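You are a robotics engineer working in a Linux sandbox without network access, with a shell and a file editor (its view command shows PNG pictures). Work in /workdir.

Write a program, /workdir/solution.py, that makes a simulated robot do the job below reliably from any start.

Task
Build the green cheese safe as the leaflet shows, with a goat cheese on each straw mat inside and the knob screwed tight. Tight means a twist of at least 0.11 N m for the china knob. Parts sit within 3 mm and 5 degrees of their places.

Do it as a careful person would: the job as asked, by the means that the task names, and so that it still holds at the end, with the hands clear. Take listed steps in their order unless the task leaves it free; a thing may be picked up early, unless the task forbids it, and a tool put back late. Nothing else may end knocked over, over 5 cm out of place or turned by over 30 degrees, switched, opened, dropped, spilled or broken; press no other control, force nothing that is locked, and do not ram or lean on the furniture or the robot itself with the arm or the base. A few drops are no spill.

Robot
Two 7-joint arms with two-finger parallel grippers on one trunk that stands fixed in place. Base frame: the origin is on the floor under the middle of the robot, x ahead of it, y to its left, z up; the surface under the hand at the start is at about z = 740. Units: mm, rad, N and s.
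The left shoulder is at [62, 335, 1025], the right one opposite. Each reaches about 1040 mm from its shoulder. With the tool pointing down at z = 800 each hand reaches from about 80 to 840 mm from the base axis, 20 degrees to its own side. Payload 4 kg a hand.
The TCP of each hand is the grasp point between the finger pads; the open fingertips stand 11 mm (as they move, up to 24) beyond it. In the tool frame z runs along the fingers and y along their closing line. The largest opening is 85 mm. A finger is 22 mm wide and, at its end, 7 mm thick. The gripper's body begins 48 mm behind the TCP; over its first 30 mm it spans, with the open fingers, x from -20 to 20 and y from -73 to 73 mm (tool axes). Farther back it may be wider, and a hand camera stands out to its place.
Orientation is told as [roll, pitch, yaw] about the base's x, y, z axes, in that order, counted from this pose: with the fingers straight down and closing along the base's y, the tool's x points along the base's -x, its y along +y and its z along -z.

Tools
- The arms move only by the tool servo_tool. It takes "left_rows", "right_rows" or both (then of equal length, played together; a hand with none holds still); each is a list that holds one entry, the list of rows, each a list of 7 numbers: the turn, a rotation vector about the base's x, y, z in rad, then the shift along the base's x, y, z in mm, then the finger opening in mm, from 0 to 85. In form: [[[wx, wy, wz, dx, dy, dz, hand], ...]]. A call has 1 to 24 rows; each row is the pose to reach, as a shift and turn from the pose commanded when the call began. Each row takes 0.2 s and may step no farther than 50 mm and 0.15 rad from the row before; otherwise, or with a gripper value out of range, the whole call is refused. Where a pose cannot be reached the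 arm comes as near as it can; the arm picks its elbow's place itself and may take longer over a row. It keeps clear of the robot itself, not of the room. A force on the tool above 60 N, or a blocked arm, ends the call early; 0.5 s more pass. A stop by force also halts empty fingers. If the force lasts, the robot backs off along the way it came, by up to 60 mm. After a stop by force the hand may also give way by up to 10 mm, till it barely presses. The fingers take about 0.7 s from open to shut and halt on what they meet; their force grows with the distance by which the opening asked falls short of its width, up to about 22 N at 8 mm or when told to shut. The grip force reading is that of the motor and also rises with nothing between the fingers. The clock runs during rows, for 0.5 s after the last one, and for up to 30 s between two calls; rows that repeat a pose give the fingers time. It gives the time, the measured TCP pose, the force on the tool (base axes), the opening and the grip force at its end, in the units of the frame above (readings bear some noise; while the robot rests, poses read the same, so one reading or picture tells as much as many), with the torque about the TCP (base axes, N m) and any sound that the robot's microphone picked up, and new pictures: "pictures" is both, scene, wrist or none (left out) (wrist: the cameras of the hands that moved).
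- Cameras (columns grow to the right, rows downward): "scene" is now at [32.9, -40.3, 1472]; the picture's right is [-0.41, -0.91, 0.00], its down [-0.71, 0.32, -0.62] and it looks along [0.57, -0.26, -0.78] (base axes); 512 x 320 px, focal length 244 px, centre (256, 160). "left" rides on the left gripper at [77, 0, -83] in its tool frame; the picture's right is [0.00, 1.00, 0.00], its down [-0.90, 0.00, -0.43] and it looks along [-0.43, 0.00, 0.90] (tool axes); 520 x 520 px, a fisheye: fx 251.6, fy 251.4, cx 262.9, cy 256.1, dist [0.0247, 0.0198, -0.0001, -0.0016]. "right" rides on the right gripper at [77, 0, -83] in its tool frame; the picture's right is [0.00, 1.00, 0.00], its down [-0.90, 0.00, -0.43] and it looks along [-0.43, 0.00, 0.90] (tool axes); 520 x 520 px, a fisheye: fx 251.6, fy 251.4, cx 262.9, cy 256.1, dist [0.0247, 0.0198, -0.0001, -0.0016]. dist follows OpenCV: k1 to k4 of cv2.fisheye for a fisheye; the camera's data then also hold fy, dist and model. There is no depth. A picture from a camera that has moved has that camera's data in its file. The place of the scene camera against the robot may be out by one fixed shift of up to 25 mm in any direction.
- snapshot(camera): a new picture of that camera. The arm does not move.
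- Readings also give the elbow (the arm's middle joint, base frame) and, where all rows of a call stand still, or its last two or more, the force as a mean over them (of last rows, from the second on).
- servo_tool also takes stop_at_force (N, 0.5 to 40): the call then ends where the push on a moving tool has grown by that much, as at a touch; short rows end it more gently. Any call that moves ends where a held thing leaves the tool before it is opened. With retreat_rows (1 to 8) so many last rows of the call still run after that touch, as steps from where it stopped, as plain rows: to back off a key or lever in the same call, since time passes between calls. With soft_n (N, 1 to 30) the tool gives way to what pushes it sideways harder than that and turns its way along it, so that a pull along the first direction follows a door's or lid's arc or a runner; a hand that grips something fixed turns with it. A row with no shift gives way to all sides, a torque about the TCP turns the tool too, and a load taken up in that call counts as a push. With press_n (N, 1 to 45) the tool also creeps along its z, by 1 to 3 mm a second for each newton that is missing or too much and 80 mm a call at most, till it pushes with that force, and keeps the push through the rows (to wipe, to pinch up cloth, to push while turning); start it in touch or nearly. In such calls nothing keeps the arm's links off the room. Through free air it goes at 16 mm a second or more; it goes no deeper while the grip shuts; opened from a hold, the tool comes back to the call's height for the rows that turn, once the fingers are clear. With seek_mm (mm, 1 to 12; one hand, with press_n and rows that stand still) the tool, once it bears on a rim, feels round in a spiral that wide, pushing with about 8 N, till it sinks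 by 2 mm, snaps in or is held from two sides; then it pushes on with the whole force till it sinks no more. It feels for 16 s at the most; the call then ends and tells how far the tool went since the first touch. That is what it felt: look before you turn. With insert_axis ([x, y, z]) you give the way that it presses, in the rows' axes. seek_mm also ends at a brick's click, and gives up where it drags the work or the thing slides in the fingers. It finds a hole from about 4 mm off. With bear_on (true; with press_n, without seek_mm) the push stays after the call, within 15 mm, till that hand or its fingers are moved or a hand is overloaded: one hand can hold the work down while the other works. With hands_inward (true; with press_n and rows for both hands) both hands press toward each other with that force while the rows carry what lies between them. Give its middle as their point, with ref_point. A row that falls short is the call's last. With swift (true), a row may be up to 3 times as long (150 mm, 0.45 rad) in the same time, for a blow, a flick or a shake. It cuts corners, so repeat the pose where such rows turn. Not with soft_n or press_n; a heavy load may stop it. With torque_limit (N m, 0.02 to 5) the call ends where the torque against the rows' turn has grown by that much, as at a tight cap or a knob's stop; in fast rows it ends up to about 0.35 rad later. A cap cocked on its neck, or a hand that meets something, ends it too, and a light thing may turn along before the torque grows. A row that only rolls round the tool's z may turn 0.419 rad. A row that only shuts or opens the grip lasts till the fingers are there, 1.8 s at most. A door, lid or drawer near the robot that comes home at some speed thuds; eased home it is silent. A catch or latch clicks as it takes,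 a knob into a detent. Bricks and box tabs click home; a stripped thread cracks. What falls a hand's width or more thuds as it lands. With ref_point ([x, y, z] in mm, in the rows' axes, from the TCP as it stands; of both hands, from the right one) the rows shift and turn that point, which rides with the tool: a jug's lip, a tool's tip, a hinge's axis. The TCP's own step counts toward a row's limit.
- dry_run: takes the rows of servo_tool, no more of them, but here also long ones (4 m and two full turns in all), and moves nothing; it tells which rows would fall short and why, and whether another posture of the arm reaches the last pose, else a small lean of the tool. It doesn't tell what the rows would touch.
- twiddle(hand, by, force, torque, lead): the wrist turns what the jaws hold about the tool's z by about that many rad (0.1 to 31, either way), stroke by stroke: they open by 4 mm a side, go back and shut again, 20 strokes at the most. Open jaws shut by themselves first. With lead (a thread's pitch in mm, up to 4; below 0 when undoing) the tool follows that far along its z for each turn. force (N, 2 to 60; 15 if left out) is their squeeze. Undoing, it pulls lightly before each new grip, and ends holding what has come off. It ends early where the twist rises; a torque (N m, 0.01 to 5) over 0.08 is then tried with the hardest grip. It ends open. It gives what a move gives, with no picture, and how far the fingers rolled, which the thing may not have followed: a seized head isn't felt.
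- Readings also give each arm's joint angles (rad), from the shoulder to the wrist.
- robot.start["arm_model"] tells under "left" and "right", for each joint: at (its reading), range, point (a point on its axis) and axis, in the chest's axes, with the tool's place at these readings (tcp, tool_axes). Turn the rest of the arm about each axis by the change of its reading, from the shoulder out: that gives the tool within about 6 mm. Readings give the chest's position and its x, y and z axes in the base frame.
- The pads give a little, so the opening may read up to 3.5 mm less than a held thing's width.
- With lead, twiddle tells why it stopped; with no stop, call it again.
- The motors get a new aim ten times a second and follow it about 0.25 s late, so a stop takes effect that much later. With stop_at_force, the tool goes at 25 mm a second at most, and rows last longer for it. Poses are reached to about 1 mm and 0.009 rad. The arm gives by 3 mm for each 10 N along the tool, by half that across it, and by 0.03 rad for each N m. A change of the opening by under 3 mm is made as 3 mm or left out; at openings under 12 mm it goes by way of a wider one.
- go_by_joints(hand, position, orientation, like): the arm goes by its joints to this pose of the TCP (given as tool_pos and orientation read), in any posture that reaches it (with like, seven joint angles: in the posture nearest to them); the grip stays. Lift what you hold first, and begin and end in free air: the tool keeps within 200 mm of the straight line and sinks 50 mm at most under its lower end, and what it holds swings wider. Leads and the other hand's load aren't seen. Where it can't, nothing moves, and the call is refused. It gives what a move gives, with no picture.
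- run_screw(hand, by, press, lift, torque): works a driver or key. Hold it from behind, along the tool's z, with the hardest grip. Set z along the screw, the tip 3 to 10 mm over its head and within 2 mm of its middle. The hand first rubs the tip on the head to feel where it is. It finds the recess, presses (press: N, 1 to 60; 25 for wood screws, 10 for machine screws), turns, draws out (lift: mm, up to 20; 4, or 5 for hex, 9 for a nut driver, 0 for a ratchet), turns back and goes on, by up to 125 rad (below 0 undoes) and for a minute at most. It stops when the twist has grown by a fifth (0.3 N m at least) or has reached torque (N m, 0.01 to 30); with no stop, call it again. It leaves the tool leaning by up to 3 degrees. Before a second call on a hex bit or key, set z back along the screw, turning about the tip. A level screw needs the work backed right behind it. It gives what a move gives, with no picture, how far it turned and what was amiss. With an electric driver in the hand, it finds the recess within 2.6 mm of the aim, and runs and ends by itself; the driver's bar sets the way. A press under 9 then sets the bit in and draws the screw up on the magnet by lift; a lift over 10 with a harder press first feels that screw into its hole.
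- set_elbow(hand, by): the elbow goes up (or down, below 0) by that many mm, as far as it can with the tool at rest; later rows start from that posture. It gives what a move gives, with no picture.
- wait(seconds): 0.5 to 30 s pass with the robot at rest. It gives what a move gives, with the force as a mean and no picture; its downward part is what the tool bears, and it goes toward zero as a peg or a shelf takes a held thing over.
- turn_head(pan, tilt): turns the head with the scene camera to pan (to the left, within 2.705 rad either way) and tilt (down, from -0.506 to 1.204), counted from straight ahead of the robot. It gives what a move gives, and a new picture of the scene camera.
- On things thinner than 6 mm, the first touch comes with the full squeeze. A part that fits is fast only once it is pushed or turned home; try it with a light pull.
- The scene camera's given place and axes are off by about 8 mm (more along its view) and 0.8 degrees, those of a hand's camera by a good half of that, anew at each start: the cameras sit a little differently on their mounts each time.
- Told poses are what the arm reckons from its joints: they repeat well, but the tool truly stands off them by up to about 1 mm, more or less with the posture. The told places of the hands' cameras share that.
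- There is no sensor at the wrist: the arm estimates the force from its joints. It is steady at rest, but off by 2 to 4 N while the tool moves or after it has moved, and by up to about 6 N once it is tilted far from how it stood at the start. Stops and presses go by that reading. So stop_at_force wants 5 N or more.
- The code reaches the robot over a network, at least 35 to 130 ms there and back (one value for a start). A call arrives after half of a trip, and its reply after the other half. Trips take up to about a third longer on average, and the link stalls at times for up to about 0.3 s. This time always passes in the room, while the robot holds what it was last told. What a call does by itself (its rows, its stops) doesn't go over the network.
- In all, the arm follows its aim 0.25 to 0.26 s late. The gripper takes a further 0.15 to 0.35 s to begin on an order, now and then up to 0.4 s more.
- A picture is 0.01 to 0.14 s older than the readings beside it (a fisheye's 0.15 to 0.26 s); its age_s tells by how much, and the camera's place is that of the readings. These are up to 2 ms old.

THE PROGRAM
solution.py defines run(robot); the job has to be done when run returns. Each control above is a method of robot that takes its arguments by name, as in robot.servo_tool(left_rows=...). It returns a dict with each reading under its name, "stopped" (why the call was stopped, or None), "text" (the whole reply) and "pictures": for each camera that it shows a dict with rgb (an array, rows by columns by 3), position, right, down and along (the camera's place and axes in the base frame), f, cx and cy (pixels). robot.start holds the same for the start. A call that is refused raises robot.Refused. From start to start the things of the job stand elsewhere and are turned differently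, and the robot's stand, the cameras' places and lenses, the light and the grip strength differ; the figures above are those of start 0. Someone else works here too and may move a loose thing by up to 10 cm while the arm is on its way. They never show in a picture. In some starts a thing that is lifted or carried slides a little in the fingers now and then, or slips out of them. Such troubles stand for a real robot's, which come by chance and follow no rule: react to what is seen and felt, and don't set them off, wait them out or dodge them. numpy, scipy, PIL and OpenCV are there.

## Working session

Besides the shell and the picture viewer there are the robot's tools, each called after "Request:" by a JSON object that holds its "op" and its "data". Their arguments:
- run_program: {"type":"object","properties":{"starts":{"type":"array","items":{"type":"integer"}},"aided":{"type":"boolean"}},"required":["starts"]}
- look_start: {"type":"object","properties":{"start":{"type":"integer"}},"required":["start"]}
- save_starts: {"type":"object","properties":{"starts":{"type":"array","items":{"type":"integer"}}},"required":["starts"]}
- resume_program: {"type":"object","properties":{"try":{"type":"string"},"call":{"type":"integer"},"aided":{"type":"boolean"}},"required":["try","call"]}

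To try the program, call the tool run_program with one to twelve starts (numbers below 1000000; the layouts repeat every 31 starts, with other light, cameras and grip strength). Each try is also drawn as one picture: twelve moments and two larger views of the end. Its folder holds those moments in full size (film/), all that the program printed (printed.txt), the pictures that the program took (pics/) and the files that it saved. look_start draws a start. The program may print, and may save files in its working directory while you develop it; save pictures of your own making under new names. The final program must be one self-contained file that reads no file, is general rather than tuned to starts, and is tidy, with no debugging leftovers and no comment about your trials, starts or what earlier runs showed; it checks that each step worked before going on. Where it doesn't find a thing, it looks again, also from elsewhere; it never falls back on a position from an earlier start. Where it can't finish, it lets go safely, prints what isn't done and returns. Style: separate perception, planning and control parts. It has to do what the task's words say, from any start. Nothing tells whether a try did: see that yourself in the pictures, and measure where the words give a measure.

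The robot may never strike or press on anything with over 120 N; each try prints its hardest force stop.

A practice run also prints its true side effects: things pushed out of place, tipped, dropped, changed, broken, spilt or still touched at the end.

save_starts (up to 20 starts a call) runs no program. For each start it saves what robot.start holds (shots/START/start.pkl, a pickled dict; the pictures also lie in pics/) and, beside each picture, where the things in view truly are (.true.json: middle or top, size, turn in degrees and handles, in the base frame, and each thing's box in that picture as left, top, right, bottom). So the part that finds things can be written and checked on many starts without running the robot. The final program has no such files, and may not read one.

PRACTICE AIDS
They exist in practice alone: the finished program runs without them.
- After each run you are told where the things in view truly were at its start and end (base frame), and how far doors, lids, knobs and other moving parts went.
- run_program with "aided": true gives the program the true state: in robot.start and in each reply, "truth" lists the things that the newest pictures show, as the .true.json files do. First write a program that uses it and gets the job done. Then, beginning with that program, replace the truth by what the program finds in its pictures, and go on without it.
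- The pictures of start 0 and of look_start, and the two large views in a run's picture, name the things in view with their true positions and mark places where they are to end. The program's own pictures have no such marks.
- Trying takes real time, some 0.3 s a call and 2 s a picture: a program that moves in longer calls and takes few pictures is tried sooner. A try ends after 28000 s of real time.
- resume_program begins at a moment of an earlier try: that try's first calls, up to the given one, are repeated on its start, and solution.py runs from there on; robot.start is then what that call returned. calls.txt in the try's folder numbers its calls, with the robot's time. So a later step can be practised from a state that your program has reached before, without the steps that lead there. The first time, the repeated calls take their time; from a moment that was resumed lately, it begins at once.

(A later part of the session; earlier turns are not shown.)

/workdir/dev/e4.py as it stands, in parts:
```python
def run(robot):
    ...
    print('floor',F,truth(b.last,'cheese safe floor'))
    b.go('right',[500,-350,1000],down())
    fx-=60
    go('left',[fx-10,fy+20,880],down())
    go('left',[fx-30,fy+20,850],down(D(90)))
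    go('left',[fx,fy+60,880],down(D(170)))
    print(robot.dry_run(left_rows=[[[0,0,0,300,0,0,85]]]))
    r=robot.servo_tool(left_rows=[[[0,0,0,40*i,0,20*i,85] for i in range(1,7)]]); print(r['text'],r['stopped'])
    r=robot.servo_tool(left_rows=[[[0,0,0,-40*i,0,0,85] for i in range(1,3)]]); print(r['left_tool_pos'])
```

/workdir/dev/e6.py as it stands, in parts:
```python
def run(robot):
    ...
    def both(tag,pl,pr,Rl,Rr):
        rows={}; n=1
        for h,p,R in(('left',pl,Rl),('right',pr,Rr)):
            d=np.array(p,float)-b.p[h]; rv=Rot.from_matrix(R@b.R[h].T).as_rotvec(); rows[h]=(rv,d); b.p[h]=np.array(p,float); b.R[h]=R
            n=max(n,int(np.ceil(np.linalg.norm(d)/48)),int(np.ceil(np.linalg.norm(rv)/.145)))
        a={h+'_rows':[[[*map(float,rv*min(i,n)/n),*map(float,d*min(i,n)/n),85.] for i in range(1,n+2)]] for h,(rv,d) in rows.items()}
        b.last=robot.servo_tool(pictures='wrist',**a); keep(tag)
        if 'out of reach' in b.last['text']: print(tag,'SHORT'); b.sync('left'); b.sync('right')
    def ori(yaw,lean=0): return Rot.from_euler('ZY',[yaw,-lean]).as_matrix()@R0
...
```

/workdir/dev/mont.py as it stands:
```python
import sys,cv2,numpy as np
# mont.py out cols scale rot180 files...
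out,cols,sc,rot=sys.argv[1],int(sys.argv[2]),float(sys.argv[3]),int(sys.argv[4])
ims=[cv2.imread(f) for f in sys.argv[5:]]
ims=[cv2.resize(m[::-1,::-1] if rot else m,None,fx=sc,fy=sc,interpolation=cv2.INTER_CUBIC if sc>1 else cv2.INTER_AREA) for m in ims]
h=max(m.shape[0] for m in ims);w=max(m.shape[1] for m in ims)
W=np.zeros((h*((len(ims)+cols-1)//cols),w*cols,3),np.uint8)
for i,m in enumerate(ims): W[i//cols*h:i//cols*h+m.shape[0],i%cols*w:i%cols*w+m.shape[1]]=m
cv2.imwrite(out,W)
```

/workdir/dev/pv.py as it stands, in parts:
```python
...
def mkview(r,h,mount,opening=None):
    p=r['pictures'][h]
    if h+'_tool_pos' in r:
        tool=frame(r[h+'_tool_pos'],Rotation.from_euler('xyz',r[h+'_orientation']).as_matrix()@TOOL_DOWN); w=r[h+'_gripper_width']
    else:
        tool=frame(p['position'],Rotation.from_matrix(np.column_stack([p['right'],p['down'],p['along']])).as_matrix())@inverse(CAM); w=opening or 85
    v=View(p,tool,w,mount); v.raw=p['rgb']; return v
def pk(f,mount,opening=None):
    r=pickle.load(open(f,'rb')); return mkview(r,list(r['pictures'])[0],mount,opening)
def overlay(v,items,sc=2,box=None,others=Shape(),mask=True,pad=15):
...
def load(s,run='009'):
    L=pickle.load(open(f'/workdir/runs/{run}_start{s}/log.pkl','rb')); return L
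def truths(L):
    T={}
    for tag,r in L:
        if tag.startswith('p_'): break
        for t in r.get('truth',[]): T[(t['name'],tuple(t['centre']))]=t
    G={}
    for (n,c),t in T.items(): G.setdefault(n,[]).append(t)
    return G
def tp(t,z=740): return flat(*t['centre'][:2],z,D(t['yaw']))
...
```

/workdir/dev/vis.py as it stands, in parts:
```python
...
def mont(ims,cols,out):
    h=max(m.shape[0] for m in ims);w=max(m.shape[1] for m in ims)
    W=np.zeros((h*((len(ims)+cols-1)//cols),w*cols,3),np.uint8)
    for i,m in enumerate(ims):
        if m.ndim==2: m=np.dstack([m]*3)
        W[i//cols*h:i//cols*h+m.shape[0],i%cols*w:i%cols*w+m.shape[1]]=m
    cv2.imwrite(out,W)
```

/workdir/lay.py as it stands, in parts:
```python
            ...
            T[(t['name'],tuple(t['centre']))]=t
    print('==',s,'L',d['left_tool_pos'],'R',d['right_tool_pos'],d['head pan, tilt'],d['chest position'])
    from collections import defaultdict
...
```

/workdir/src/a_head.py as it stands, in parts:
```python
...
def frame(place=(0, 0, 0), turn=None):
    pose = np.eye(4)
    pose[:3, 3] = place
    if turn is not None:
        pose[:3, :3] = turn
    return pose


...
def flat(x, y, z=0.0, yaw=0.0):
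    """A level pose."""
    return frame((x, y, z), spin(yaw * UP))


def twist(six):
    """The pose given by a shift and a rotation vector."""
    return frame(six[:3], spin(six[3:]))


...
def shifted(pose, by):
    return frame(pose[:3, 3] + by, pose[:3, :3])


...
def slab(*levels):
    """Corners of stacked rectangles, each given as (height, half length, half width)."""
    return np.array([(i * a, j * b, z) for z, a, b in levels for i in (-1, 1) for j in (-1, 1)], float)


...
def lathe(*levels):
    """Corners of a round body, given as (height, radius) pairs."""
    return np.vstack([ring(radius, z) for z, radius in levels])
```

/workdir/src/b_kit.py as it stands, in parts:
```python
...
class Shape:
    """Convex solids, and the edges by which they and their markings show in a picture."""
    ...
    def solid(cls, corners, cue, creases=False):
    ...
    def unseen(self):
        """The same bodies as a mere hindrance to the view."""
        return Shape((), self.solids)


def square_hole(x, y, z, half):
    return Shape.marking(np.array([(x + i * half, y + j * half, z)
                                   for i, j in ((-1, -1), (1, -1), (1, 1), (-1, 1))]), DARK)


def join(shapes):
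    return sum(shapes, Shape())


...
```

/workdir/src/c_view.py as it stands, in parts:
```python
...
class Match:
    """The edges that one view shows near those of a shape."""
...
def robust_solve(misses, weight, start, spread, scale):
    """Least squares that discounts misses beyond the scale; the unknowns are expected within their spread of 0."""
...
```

View /workdir/v/a.png

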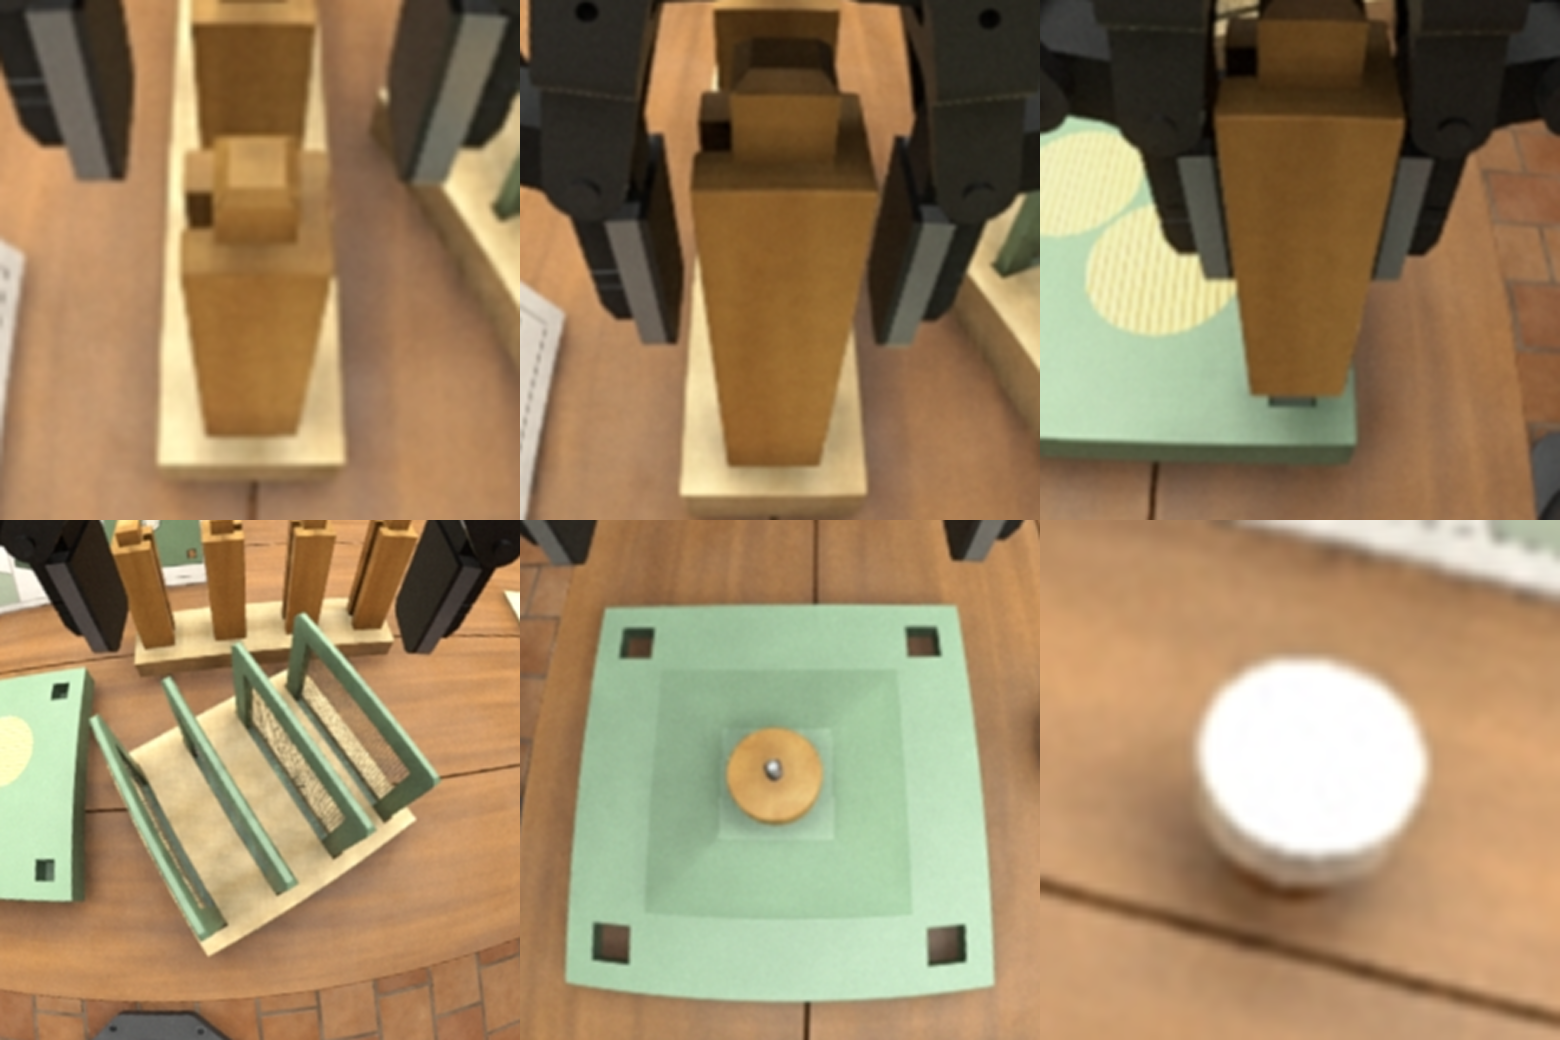

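```bash
cd /workdir; cat > dev/t5.py <<'E'
from pv import *
CAL=pickle.load(open('/workdir/dev/cal.pkl','rb'))
def joint(V,items,extra):
    m=V[0].mount; f0=[v.focus.copy() for v in V]
    n=len(items); vals=np.r_[m,0,0,0,np.zeros(3*n)]
    spread=np.r_[6,6,8,.01,.01,.01,np.array([.02,1,.02])*extra+1e-9,[20,20,.2]*n]
    posed=lambda x,k:shifted(items[k][1],np.r_[x[9+3*k:11+3*k],0])@flat(0,0,0,x[11+3*k])
    l0=V[0].lens.copy()
    def setv(x):
        m[:]=x[:6]
        for v,f in zip(V,f0): v.focus=f*(1+x[6]); v.lens=l0+[0,0,0,x[8],0]
    def misses(x):
        setv(x); return np.concatenate([M.misses(posed(x,k))+x[7]*sg for k,M,sg in MM])
    for reach in (6,4,2,2):
        setv(vals); MM=[]
        for k in range(n):
            for v in V:
                M=Match(v,items[k][0],posed(vals,k),Shape(),reach); 
                hole=np.abs(M.points[:,:2]).max(1)<80
                MM.append((k,M,np.where(hole,-1.,1.)))
        w=np.concatenate([M.weight for k,M,_ in MM])
        vals,sd=robust_solve(misses,w,vals,spread,.3*reach)
    r=misses(vals); ok=(w>.5)&(abs(r)<1.5)
    return vals,[posed(vals,k) for k in range(n)],np.sqrt(np.mean(r[ok]**2)),MM,sd
for s in (61,36,58,38,42,55,34):
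    L=load(s); G=truths(L); Ld=dict(L); t=G['cheese safe floor'][0]
    for extra in ((0,0,0),(1,0,0),(0,1,0),(1,1,1)):
        m=CAL[s,'right'].copy(); V=[mkview(Ld[k],'right',m) for k in ('A','C','B','P2','P3','P4','P5')]
        x,P,rms,MM,sd=joint(V,[(FLOOR,tp(t))],np.array(extra))
        print(s,extra,'mount',x[:3],np.degrees(x[3:6]),'f%% %.2f bias %.2f k %.3f'%(100*x[6],x[7],x[8]),'err',x[9:11],'rms %.3f'%rms)
        if extra==(1,1,1):
            print('     per view',*[(Fit([v],FLOOR,P[0],ON_TABLE,reaches=(2,2)).change[:2]) for v in V], 'age',[Ld[k]['pictures']['right'].get('age_s') for k in ('A','P3')])
E
python3 dev/t5.py
```

```text
61 (0, 0, 0) mount [-6.47  1.98 -1.76] [ 0.09  0.26 -0.23] f% -0.00 bias 0.00 k -0.000 err [0.09 0.71] rms 0.535
61 (1, 0, 0) mount [-5.15  1.92  0.3 ] [ 0.08 -0.05 -0.23] f% -0.86 bias 0.00 k 0.000 err [0.16 0.64] rms 0.540
61 (0, 1, 0) mount [-6.36  1.65 -2.31] [-0.    0.23 -0.24] f% -0.00 bias 0.22 k -0.000 err [0.17 0.79] rms 0.488
61 (1, 1, 1) mount [-4.8   1.7   0.23] [ 0.   -0.13 -0.24] f% -1.07 bias 0.23 k 0.000 err [0.24 0.7 ] rms 0.481
     per view [-0.65 -0.26] [ 0.67 -0.93] [-0.45 -0.11] [0.04 0.33] [-0.02 -0.04] [0.05 0.11] [-0.06 -0.02] age [0.185, 0.194]
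36 (0, 0, 0) mount [0.63 3.81 7.14] [0.39 0.3  0.3 ] f% -0.00 bias 0.00 k -0.000 err [-0.07  0.02] rms 0.539
36 (1, 0, 0) mount [1.68 3.76 8.84] [0.38 0.04 0.31] f% -0.71 bias 0.00 k -0.000 err [-0.02 -0.01] rms 0.554
36 (0, 1, 0) mount [0.66 3.97 6.42] [0.38 0.27 0.35] f% -0.00 bias 0.37 k -0.000 err [0.07 0.09] rms 0.387
36 (1, 1, 1) mount [1.96 3.51 8.06] [ 0.28 -0.03  0.32] f% -0.59 bias 0.29 k -0.002 err [0.09 0.05] rms 0.456
     per view [ 1.23 -0.79] [-0.14 -1.45] [-0.84 -0.79] [ 1.34 -0.44] [-0.31  0.1 ] [ 0.21 -0.13] [-0.02  0.14] age [0.241, 0.232]
58 (0, 0, 0) mount [ 4.16  1.21 -3.62] [ 0.34 -0.16 -0.2 ] f% -0.00 bias 0.00 k -0.000 err [0.18 0.64] rms 0.494
58 (1, 0, 0) mount [5.81 1.62 0.09] [ 0.46 -0.56 -0.17] f% -1.41 bias 0.00 k -0.000 err [0.27 0.59] rms 0.511
58 (0, 1, 0) mount [ 4.53  1.   -4.03] [ 0.28 -0.25 -0.2 ] f% -0.00 bias 0.18 k -0.000 err [0.23 0.7 ] rms 0.439
58 (1, 1, 1) mount [ 6.11  1.   -1.16] [ 0.28 -0.61 -0.24] f% -0.88 bias 0.13 k -0.005 err [0.33 0.67] rms 0.520
     per view [-0.31 -1.25] [ 0.48 -0.74] [-0.37  0.89] [ 0.43 -1.05] [-0.15  0.06] [-0.04 -0.36] [0.17 0.13] age [0.192, 0.198]
38 (0, 0, 0) mount [ 3.25 -0.93  7.04] [ 0.38 -0.35  0.11] f% -0.00 bias 0.00 k -0.000 err [1.23 0.05] rms 0.547
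38 (1, 0, 0) mount [ 3.84 -0.91  8.23] [ 0.39 -0.49  0.1 ] f% -0.47 bias 0.00 k 0.000 err [1.23 0.02] rms 0.549
38 (0, 1, 0) mount [ 3.09 -1.2   6.54] [ 0.3  -0.32  0.09] f% -0.00 bias 0.25 k -0.000 err [1.28 0.16] rms 0.487
38 (1, 1, 1) mount [ 3.78 -1.18  7.85] [ 0.3  -0.49  0.08] f% -0.52 bias 0.25 k -0.000 err [1.28 0.11] rms 0.492
     per view [-0.43 -0.3 ] [1.32 0.16] [ 0.58 -0.62] [-0.35 -0.04] [-0.8   0.08] [ 0.77 -0.23] [-0.06  0.29] age [0.212, 0.2]
42 (0, 0, 0) mount [-2.43  6.33  8.9 ] [ 0.07 -0.1  -0.24] f% -0.00 bias 0.00 k -0.000 err [0.22 0.65] rms 0.562
42 (1, 0, 0) mount [-0.84  5.93 11.91] [-0.03 -0.49 -0.27] f% -1.28 bias 0.00 k -0.000 err [0.28 0.61] rms 0.582
42 (0, 1, 0) mount [-2.42  6.25  8.68] [ 0.04 -0.11 -0.25] f% -0.00 bias 0.10 k -0.000 err [0.23 0.68] rms 0.526
42 (1, 1, 1) mount [-0.89  5.54 10.77] [-0.15 -0.47 -0.29] f% -0.80 bias 0.10 k -0.003 err [0.32 0.64] rms 0.536
     per view [ 0.03 -2.34] [ 0.44 -0.07] [0.32 0.63] [-0.11  0.15] [-0.12  0.07] [-0.05 -0.59] [0.23 0.13] age [0.241, 0.231]
55 (0, 0, 0) mount [-0.93 -0.87  4.63] [ 0.43  0.44 -0.08] f% -0.00 bias 0.00 k -0.000 err [-0.02 -0.67] rms 0.545
55 (1, 0, 0) mount [-1.   -1.01  4.39] [ 0.39  0.46 -0.08] f% 0.08 bias 0.00 k -0.000 err [-0.02 -0.67] rms 0.541
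55 (0, 1, 0) mount [-0.76 -1.33  3.97] [ 0.29  0.39 -0.07] f% 0.00 bias 0.27 k 0.000 err [ 0.04 -0.61] rms 0.478
55 (1, 1, 1) mount [-1.12 -1.31  3.32] [ 0.3   0.48 -0.07] f% 0.28 bias 0.27 k -0.000 err [ 0.03 -0.59] rms 0.471
     per view [ 0.59 -0.34] [ 0.08 -0.  ] [ 0.18 -0.68] [ 0.33 -0.78] [-0.17  0.46] [-0.12 -0.31] [0.24 0.11] age [0.218, 0.226]
34 (0, 0, 0) mount [ 1.43 -1.41 12.62] [-0.48  0.05  0.05] f% -0.00 bias 0.00 k -0.000 err [0.09 0.33] rms 0.438
34 (1, 0, 0) mount [ 1.97 -1.61 13.6 ] [-0.53 -0.09  0.05] f% -0.43 bias 0.00 k -0.000 err [0.11 0.3 ] rms 0.449
34 (0, 1, 0) mount [ 1.32 -1.43 12.3 ] [-0.51  0.07  0.05] f% -0.00 bias 0.16 k -0.000 err [0.11 0.37] rms 0.384
34 (1, 1, 1) mount [ 2.   -1.88 12.68] [-0.63 -0.09  0.05] f% -0.07 bias 0.17 k -0.003 err [0.18 0.34] rms 0.407
     per view [-0.13 -2.25] [1.   0.63] [0.19 0.67] [ 0.13 -0.54] [-0.27 -0.1 ] [ 0.14 -0.08] [-0.02  0.1 ] age [0.223, 0.221]
```

```bash
cd /workdir; cat > dev/dims.py <<'E'
from pv import *
from scipy.spatial import cKDTree
CAL=pickle.load(open('/workdir/dev/cal.pkl','rb'))
def fitdims(make,p,cases,freedom,spread=3.,reaches=(4,3,2,2)):
    names=list(p); x=np.array([p[k] for k in names],float); x0=x.copy()
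    for reach in reaches:
        S=make(**dict(zip(names,x))); dS=[]
        for i in range(len(x)):
            y=x.copy(); y[i]+=.01; R=make(**dict(zip(names,y))).runs[:,MIDDLE]; dS.append(R)
        J=[];r=[];w=[]
        for c in cases:
            V,P,oth=c; F=Fit(V,S,P,freedom,oth,reaches=(reach+2,reach)); c[1]=P=F.pose
            Jc=[];rc=[];wc=[];Pc=[]
            for v in V:
                M=Match(v,S,P,oth,reach)
                if not len(M.points): continue
                m0=M.misses(P); pts=M.points.copy(); cols=[]
                for R in dS:
                    M.points=R[cKDTree(R).query(pts)[1]]; d=(M.misses(P)-m0)/.01; d[abs(d)>20]=0; cols.append(d)
                M.points=pts
                Pc.append(np.column_stack([(M.misses(frame(P[:3,3])@twist(np.eye(6)[k]*1e-3)@frame((0,0,0),P[:3,:3]))-m0)/1e-3 for k in np.flatnonzero(freedom)]))
                Jc.append(np.column_stack(cols)); rc.append(m0); wc.append(np.sqrt(M.weight/(1+(m0/(.3*reach))**2)))
            if not Jc: continue
            wc=np.concatenate(wc); Jc=np.vstack(Jc)*wc[:,None]; rc=np.concatenate(rc)*wc; Pc=np.vstack(Pc)*wc[:,None]
            Q=np.linalg.pinv(Pc); J.append(Jc-Pc@(Q@Jc)); r.append(rc-Pc@(Q@rc))
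        J=np.vstack(J); r=np.concatenate(r); N=J.T@J+np.eye(len(x))/spread**2
        x-=np.linalg.solve(N,J.T@r+(x-x0)/spread**2)
    print({k:(round(a,2),round(b,2)) for k,a,b in zip(names,x.tolist(),np.sqrt(np.diag(np.linalg.inv(N))).tolist())},'rms',np.sqrt(np.mean(r**2)).round(2))
    return make(**dict(zip(names,x)))
GOOD=(61,36,58,38,42,55,34)
LOG={s:load(s) for s in GOOD}
def views(s,h,tags): Ld=dict(LOG[s]); return [mkview(Ld[t],h,CAL[s,h]) for t in tags if t in Ld]
E
cat > dev/t6.py <<'E'
from dims import *
ims=[]
def post(half,body,th,ts,tt,top): return Shape.solid(slab((0,half,half),(body,half,half)),WOOD,True)+Shape.solid(slab((body,th,th),(body+ts,th,th),(body+top,tt,tt)),WOOD)
C=[]
for s in GOOD:
    G=truths(LOG[s]); V=views(s,'right',('P1','P2','p_above','C'))
    for t in G['grooved post']:
        oth=join(POST.at(tp(u,760)).unseen() for u in G['grooved post'] if u is not t)+join(PANEL.at(tp(u,745)).unseen() for u in G['gauze panel'])
        C.append([V,tp(t,760),oth])
S=fitdims(post,dict(half=13,body=100,th=7,ts=10,tt=5,top=14),C,(3,3,0,0,0,.05))
ims.append(overlay(C[12][0][0],[(S,c[1]) for c in C[12:16]],3,'auto'))
def panel(half,H,t,cx,cz): return Shape.solid(slab((0,half-cx,t),(cz,half,t),(H-cz,half,t),(H,half-cx,t)),GREEN)
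C=[]
for s in GOOD:
    G=truths(LOG[s]); V=views(s,'right',('P1','P2','P3','B','C'))
    for t in G['gauze panel']:
        oth=join(PANEL.at(tp(u,745)).unseen() for u in G['gauze panel'] if u is not t)+RACK.at(tp(G['panel holder'][0])@flat(0,0,0,QUARTER)).unseen()
        C.append([V,tp(t,745),oth])
S=fitdims(panel,dict(half=59.5,H=99,t=3,cx=3,cz=3),C,(3,3,0,0,0,.05))
ims.append(overlay(C[12][0][1],[(S,c[1]) for c in C[12:16]],2.5,'auto',others=C[12][2].unseen()if 0 else Shape()))
def roof(half,H,hole,r,top): return (Shape.solid(slab((0,half,half),(H,half,half)),GREEN,True)+join(square_hole(x,y,H,hole) for x,y in CORNERS)+Shape.solid(slab((H,54,54),(27,20,20)),UNSEEN)+Shape.solid(lathe((27,r),(top,r)),WOOD))
C=[]
for s in GOOD:
    G=truths(LOG[s]); C.append([views(s,'right',('B',)),tp(G['cheese safe roof'][0]),Shape()])
    for v in views(s,'left',('P1','P2','P3','B','C')): C.append([[v],tp(G['cheese safe roof'][0]),Shape()])
def roof2(H,hole,r,top,foot): return (Shape.solid(slab((0,88,88),(H,88,88)),GREEN,True)+join(square_hole(x,y,H,hole) for x,y in CORNERS)+Shape.solid(slab((H,54,54),(foot,20,20)),UNSEEN)+Shape.solid(lathe((foot,r),(top,r)),WOOD))
S=fitdims(roof2,dict(H=12,hole=7.9,r=17,top=45,foot=27),C,(3,3,3,0,0,.05))
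ims.append(overlay(C[21][0][0],[(S,C[21][1])],2.5,'auto'))
def cheese(r,r2,h1,H): return Shape.solid(lathe((0,r2),(H-h1,r),(h1,r),(H,r2)),WHITE)
C=[]
for s in GOOD:
    G=truths(LOG[s]); V=views(s,'left',('P1','P2','P3','P4','B','C','A'))
    for t in G['goat cheese']: C.append([V,tp(t),Shape()])
S=fitdims(cheese,dict(r=25,r2=22,h1=28,H=32),C,(5,5,0,0,0,0))
print([ (c[1][:2,3]).round(0).tolist() for c in C[:4]])
ims.append(overlay(C[6][0][3],[(S,C[6][1])],7,'auto'))
def knob(r,r2,z0,z1,z2,r0): return Shape.solid(lathe((z0,r0),(z1,r),(z2,r),(34,r2)),WHITE)
C=[]
for s in GOOD:
    G=truths(LOG[s]); V=views(s,'left',('P1','P2','P3','P4','B','C','A')); C.append([V,tp(G['china knob'][0]),Shape()])
S=fitdims(knob,dict(r=16.5,r2=10,z0=16,z1=21,z2=28,r0=10),C,(5,5,0,0,0,0))
ims.append(overlay(C[3][0][3],[(S,C[3][1])],7,'auto'))
v=pk('/workdir/runs/006_start1/n_side.pkl',np.zeros(6)); ims.append(cv2.resize(v.raw[60:420,80:440,::-1],None,fx=1.6,fy=1.6,interpolation=cv2.INTER_CUBIC))
mont(ims,3,'/workdir/v/a.png')
E
python3 dev/t6.py
```

```text
{'half': (12.49, 0.02), 'body': (99.49, 0.08), 'th': (6.79, 0.04), 'ts': (12.17, 0.36), 'tt': (4.25, 0.42), 'top': (16.46, 0.52)} rms 0.36
{'half': (59.28, 0.04), 'H': (97.21, 0.08), 't': (2.57, 0.03), 'cx': (4.24, 1.55), 'cz': (0.95, 0.24)} rms 0.35
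{'H': (8.71, 0.25), 'hole': (7.82, 0.03), 'r': (16.98, 0.05), 'top': (41.78, 0.32), 'foot': (25.78, 0.35)} rms 0.2
{'r': (24.99, 0.07), 'r2': (19.88, 0.21), 'h1': (28.3, 0.23), 'H': (34.34, 0.3)} rms 0.35
[[665.0, 357.0], [770.0, 422.0], [652.0, 316.0], [833.0, 281.0]]
{'r': (16.58, 0.09), 'r2': (11.93, 0.25), 'z0': (14.28, 0.9), 'z1': (18.03, 0.43), 'z2': (28.45, 0.34), 'r0': (14.5, 0.71)} rms 0.36
```

View /workdir/v/a.png

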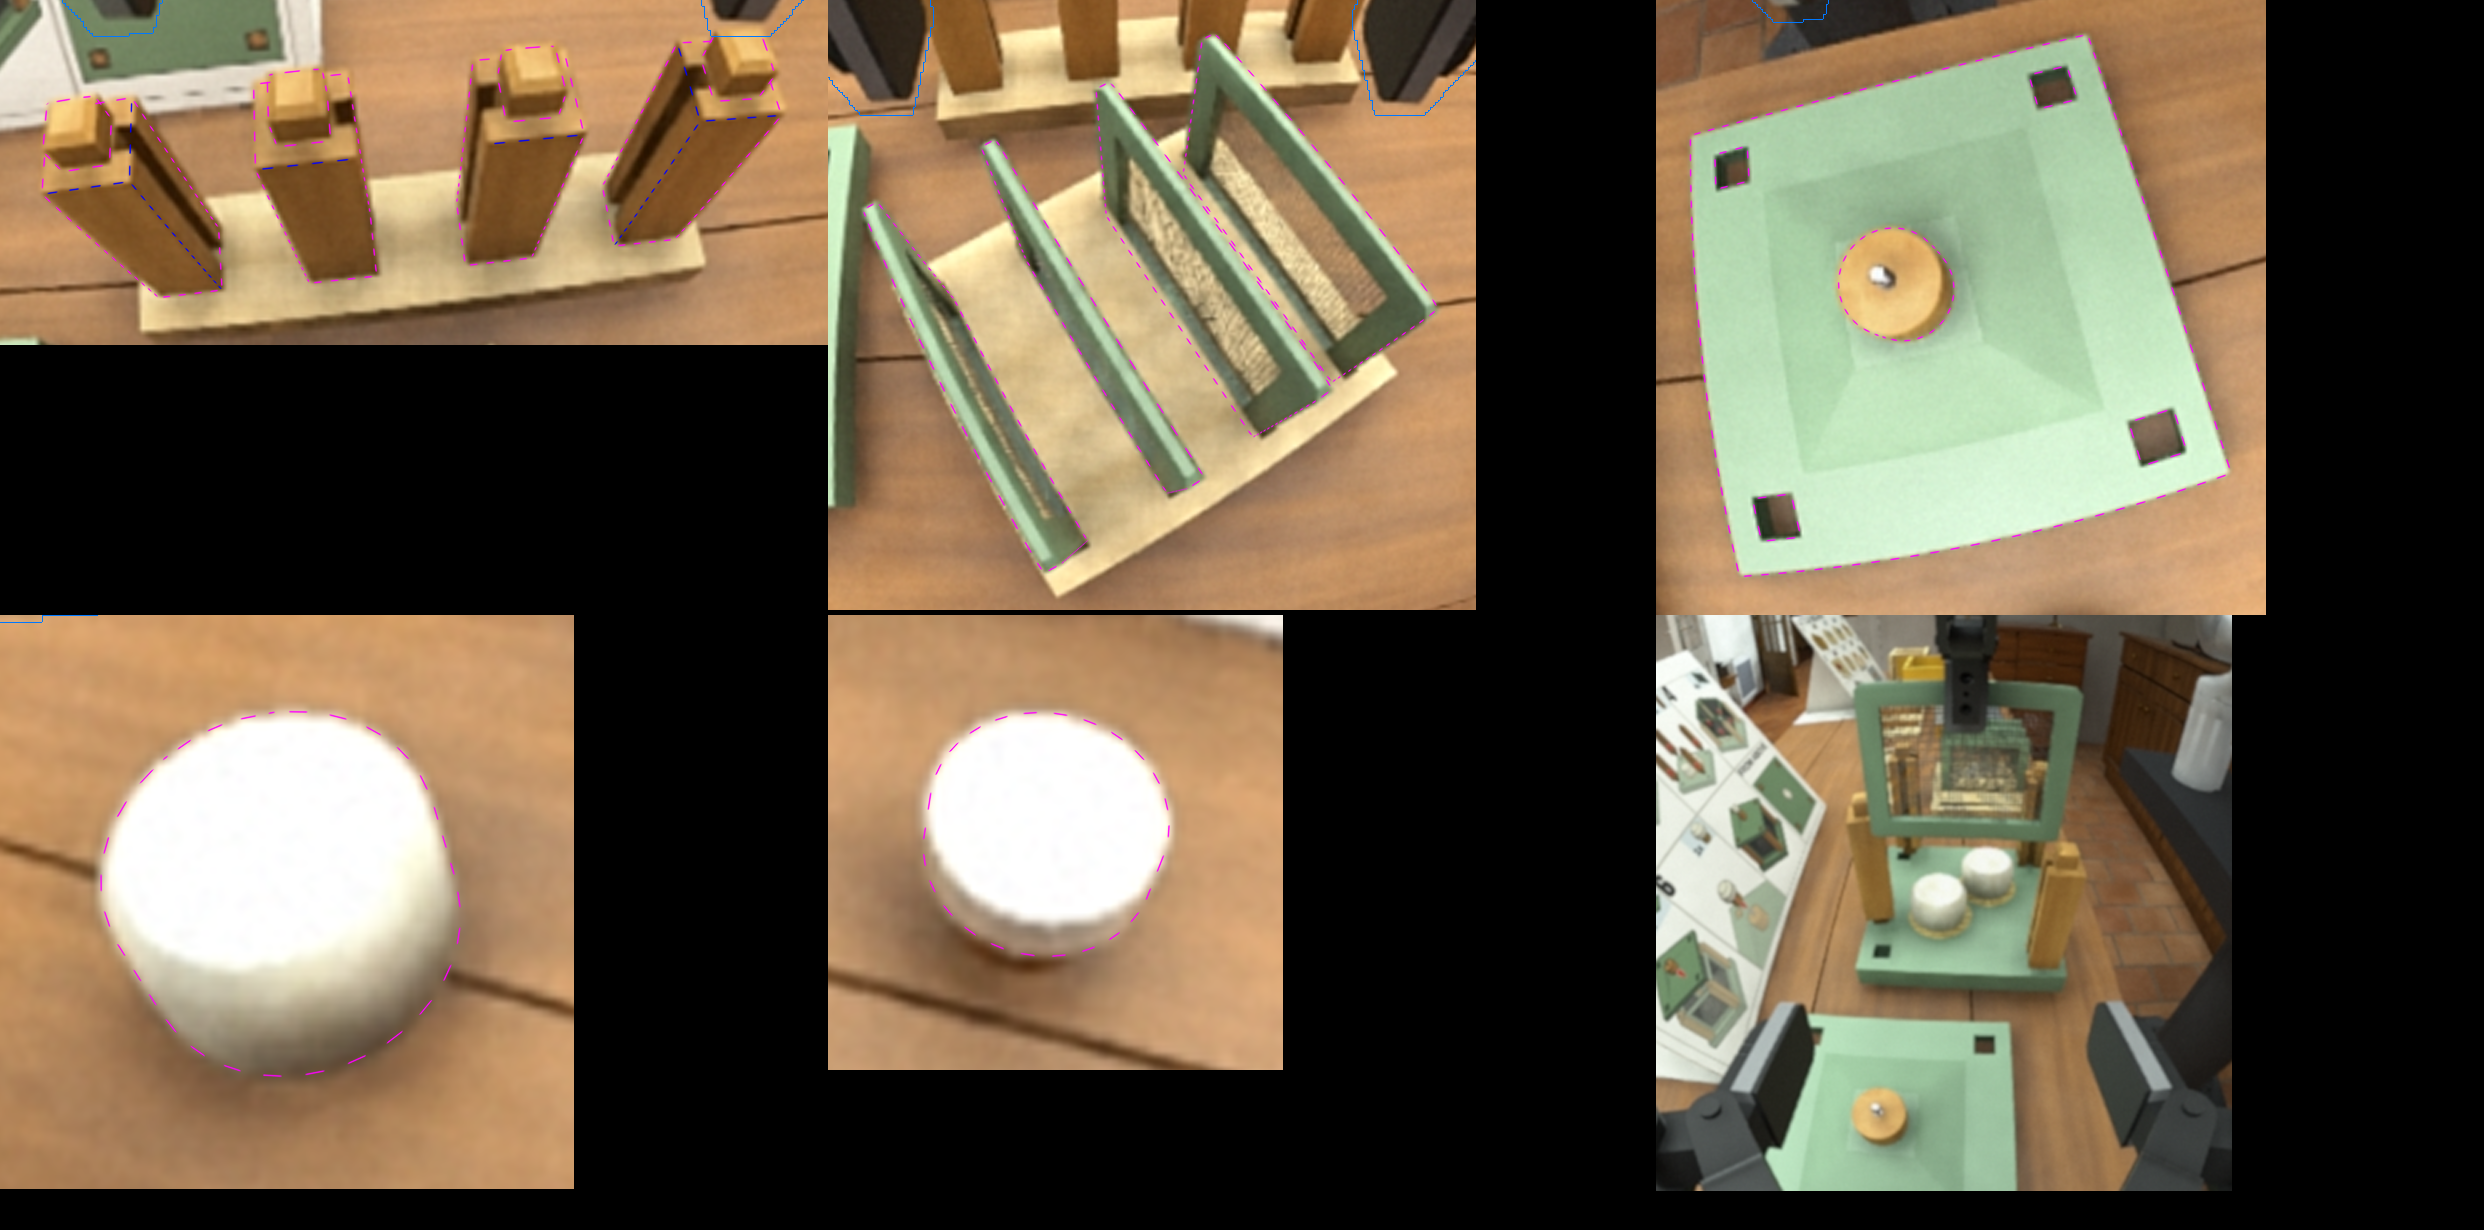

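```bash
cd /workdir; cat > dev/t7.py <<'E'
from dims import *
for s in (41,45,51):
    for tag,r in load(s)[:9]:
        t=r['text']; i=t.find('out of reach')
        if tag[0]=='P': print(s,tag,'L',r['left_tool_pos'],r['left_orientation'],r['left_joint angles'],'R',r['right_tool_pos'],r['right_orientation'],r['right_joint angles'],r['right_elbow'])
        if i>=0: print('     ',t[max(0,i-20):i+330].replace('\n',' | '))
E
python3 dev/t7.py; python3 dev/mont.py v/a.png 3 1.1 0 runs/005_start1/p_side.png runs/005_start1/p_side2.png runs/005_start1/p_side3.png
```

```text
41 P1 L [548.3, 302.2, 899.2] [-0.002, 0.0, 0.096] [-0.353, 0.67, -0.672, 1.564, 0.456, 1.07, 2.609] R [699.3, -273.1, 949.7] [0.0, -0.004, -0.098] [0.398, 1.004, 1.011, 0.796, -0.798, 1.623, -2.986] [393.1, -199.1, 1245.9]
41 P2 L [548.4, 301.9, 879.6] [-0.002, 0.0, 1.601] [-0.12, 0.613, -0.276, 1.602, 0.194, 0.951, 1.321] R [605.3, -267.7, 929.8] [0.0, -0.005, -0.098] [0.642, 0.845, 1.086, 1.33, -0.738, 1.386, -2.819] [319.9, -146.0, 1299.9]
41 P3 L [520.9, 319.8, 889.1] [0.002, 0.005, 2.752] [0.03, 0.522, 0.019, 1.702, -0.016, 0.915, 0.384] R [633.7, -80.7, 906.1] [-0.002, -0.005, -0.096] [0.862, 1.319, 1.792, 0.997, -1.471, 1.885, -3.06] [336.0, -28.1, 1123.1]
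       1123.1] | right hand out of reach, approached as far as the arm can: row 8 (row 8: joint 7 at its end (1 is at the shoulder); short by 24.0 mm and 0.0 rad) | left joints allow a turn about the tool's z of: [3.665, -4.363] | right joints allow a turn about the tool's z of: [0.0, -6.109] | chest position: [0.1, 0.1, 1024.8] | chest axes: [[1.0, 0.0, 0.0], [0.
41 P4 L [527.6, 326.5, 889.5] [-0.007, 0.0, 2.609] [-0.002, 0.536, -0.014, 1.676, 0.016, 0.927, 0.513] R [633.8, -79.8, 905.9] [0.0, -0.005, -0.096] [0.864, 1.319, 1.789, 0.995, -1.471, 1.883, -3.061] [335.8, -27.9, 1124.1]
       1124.1] | right hand out of reach, approached as far as the arm can: row 1 (row 1: joint 7 at its end (1 is at the shoulder); short by 2.0 mm and 0.087 rad) | left joints allow a turn about the tool's z of: [3.491, -4.363] | right joints allow a turn about the tool's z of: [0.0, -6.109] | chest position: [0.1, 0.1, 1024.8] | chest axes: [[1.0, 0.0, 0.0], [0
41 P5 L [525.5, 330.2, 895.2] [-0.008, 0.0, 2.494] [-0.028, 0.524, -0.044, 1.677, 0.037, 0.937, 0.618] R [632.5, -79.9, 905.0] [0.0, -0.005, -0.096] [0.866, 1.319, 1.789, 1.002, -1.47, 1.881, -3.058] [334.9, -27.1, 1123.0]
       1123.0] | right hand out of reach, approached as far as the arm can: row 1 (row 1: joint 7 at its end (1 is at the shoulder); short by 2.0 mm and 0.14 rad) | left joints allow a turn about the tool's z of: [3.316, -4.538] | right joints allow a turn about the tool's z of: [0.0, -6.109] | chest position: [0.1, 0.1, 1024.8] | chest axes: [[1.0, 0.0, 0.0], [0.
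45 P1 L [581.3, 259.9, 899.7] [0.0, 0.004, 0.098] [-0.113, 0.688, -0.426, 1.424, 0.297, 1.096, 2.681] R [699.9, -292.1, 949.5] [-0.004, -0.001, -0.101] [0.37, 1.004, 1.009, 0.799, -0.794, 1.623, -2.96] [396.0, -208.0, 1247.1]
45 P2 L [582.0, 259.1, 880.1] [0.0, 0.002, 1.602] [0.113, 0.667, -0.03, 1.461, 0.019, 1.014, 1.393] R [619.0, -271.5, 930.3] [-0.004, -0.003, -0.101] [0.607, 0.869, 1.077, 1.269, -0.747, 1.414, -2.833] [332.0, -152.1, 1291.9]
45 P3 L [555.4, 276.7, 888.5] [-0.002, 0.006, 2.756] [0.272, 0.6, 0.264, 1.574, -0.176, 0.986, 0.431] R [652.0, -99.5, 905.3] [-0.002, -0.001, -0.099] [0.792, 1.342, 1.836, 0.934, -1.538, 1.916, -3.061] [358.0, -47.0, 1113.9]
       1113.9] | right hand out of reach, approached as far as the arm can: row 8 (row 8: joint 7 at its end (1 is at the shoulder); short by 17.0 mm and 0.0 rad) | left joints allow a turn about the tool's z of: [3.665, -4.189] | right joints allow a turn about the tool's z of: [0.0, -6.109] | chest position: [-0.1, 0.2, 1024.9] | chest axes: [[1.0, 0.0, 0.0], [0
45 P4 L [562.9, 280.4, 889.4] [-0.009, -0.004, 2.611] [0.243, 0.614, 0.229, 1.539, -0.143, 1.005, 0.552] R [650.8, -98.8, 905.3] [-0.002, -0.001, -0.099] [0.794, 1.353, 1.859, 0.939, -1.559, 1.929, -3.063] [358.9, -45.9, 1110.1]
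       1110.1] | right hand out of reach, approached as far as the arm can: row 1 (row 1: joint 7 at its end (1 is at the shoulder); short by 2.0 mm and 0.087 rad) | left joints allow a turn about the tool's z of: [3.491, -4.363] | right joints allow a turn about the tool's z of: [0.0, -6.109] | chest position: [-0.1, 0.2, 1024.9] | chest axes: [[1.0, 0.0, 0.0], [
45 P5 L [557.9, 285.8, 895.3] [-0.011, -0.002, 2.496] [0.216, 0.592, 0.199, 1.557, -0.119, 1.004, 0.658] R [650.9, -98.9, 905.4] [0.0, -0.002, -0.099] [0.792, 1.353, 1.859, 0.937, -1.559, 1.929, -3.063] [358.9, -45.9, 1110.1]
       1110.1] | right hand out of reach, approached as far as the arm can: row 1 (row 1: joint 7 at its end (1 is at the shoulder); short by 2.0 mm and 0.14 rad) | left joints allow a turn about the tool's z of: [3.316, -4.363] | right joints allow a turn about the tool's z of: [0.0, -6.109] | chest position: [-0.1, 0.2, 1024.9] | chest axes: [[1.0, 0.0, 0.0], [0
51 P1 L [604.9, 193.3, 900.0] [0.0, 0.0, 0.098] [0.089, 0.742, -0.293, 1.279, 0.215, 1.15, 2.648] R [700.4, -310.3, 949.5] [-0.002, 0.003, -0.096] [0.335, 1.004, 1.002, 0.789, -0.791, 1.63, -2.93] [401.0, -220.0, 1246.0]
51 P2 L [605.0, 193.5, 879.9] [0.002, 0.0, 1.599] [0.288, 0.738, 0.082, 1.316, -0.063, 1.089, 1.346] R [615.9, -308.7, 929.6] [-0.002, 0.003, -0.096] [0.546, 0.862, 1.075, 1.286, -0.74, 1.41, -2.758] [340.0, -169.9, 1295.0]
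51 P3 L [575.0, 213.4, 889.4] [0.002, 0.0, 2.899] [0.468, 0.677, 0.426, 1.456, -0.302, 1.073, 0.262] R [658.8, -103.2, 898.8] [-0.007, 0.002, -0.091] [0.777, 1.318, 1.747, 0.906, -1.468, 1.864, -3.065] [361.0, -52.0, 1123.9]
51 P4 L [575.7, 220.3, 890.6] [-0.004, -0.002, 2.753] [0.438, 0.67, 0.389, 1.456, -0.267, 1.07, 0.394] R [658.3, -103.6, 899.0] [-0.005, 0.0, -0.091] [0.778, 1.326, 1.77, 0.913, -1.489, 1.876, -3.061] [361.0, -52.0, 1120.0]
       1120.0] | right hand out of reach, approached as far as the arm can: row 1 (row 1: joint 7 at its end (1 is at the shoulder); short by 0.0 mm and 0.087 rad) | left joints allow a turn about the tool's z of: [3.665, -4.014] | right joints allow a turn about the tool's z of: [0.0, -6.109] | chest position: [0.1, 0.0, 1024.8] | chest axes: [[1.0, 0.0, 0.0], [0
51 P5 L [570.0, 229.7, 896.1] [-0.003, -0.004, 2.635] [0.41, 0.646, 0.36, 1.477, -0.239, 1.065, 0.508] R [657.5, -103.0, 898.8] [-0.005, 0.002, -0.091] [0.78, 1.326, 1.77, 0.915, -1.487, 1.874, -3.061] [360.1, -51.0, 1120.1]
       1120.1] | right hand out of reach, approached as far as the arm can: row 1 (row 1: joint 7 at its end (1 is at the shoulder); short by 1.0 mm and 0.14 rad) | left joints allow a turn about the tool's z of: [3.491, -4.189] | right joints allow a turn about the tool's z of: [0.0, -6.109] | chest position: [0.1, 0.0, 1024.8] | chest axes: [[1.0, 0.0, 0.0], [0.
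```

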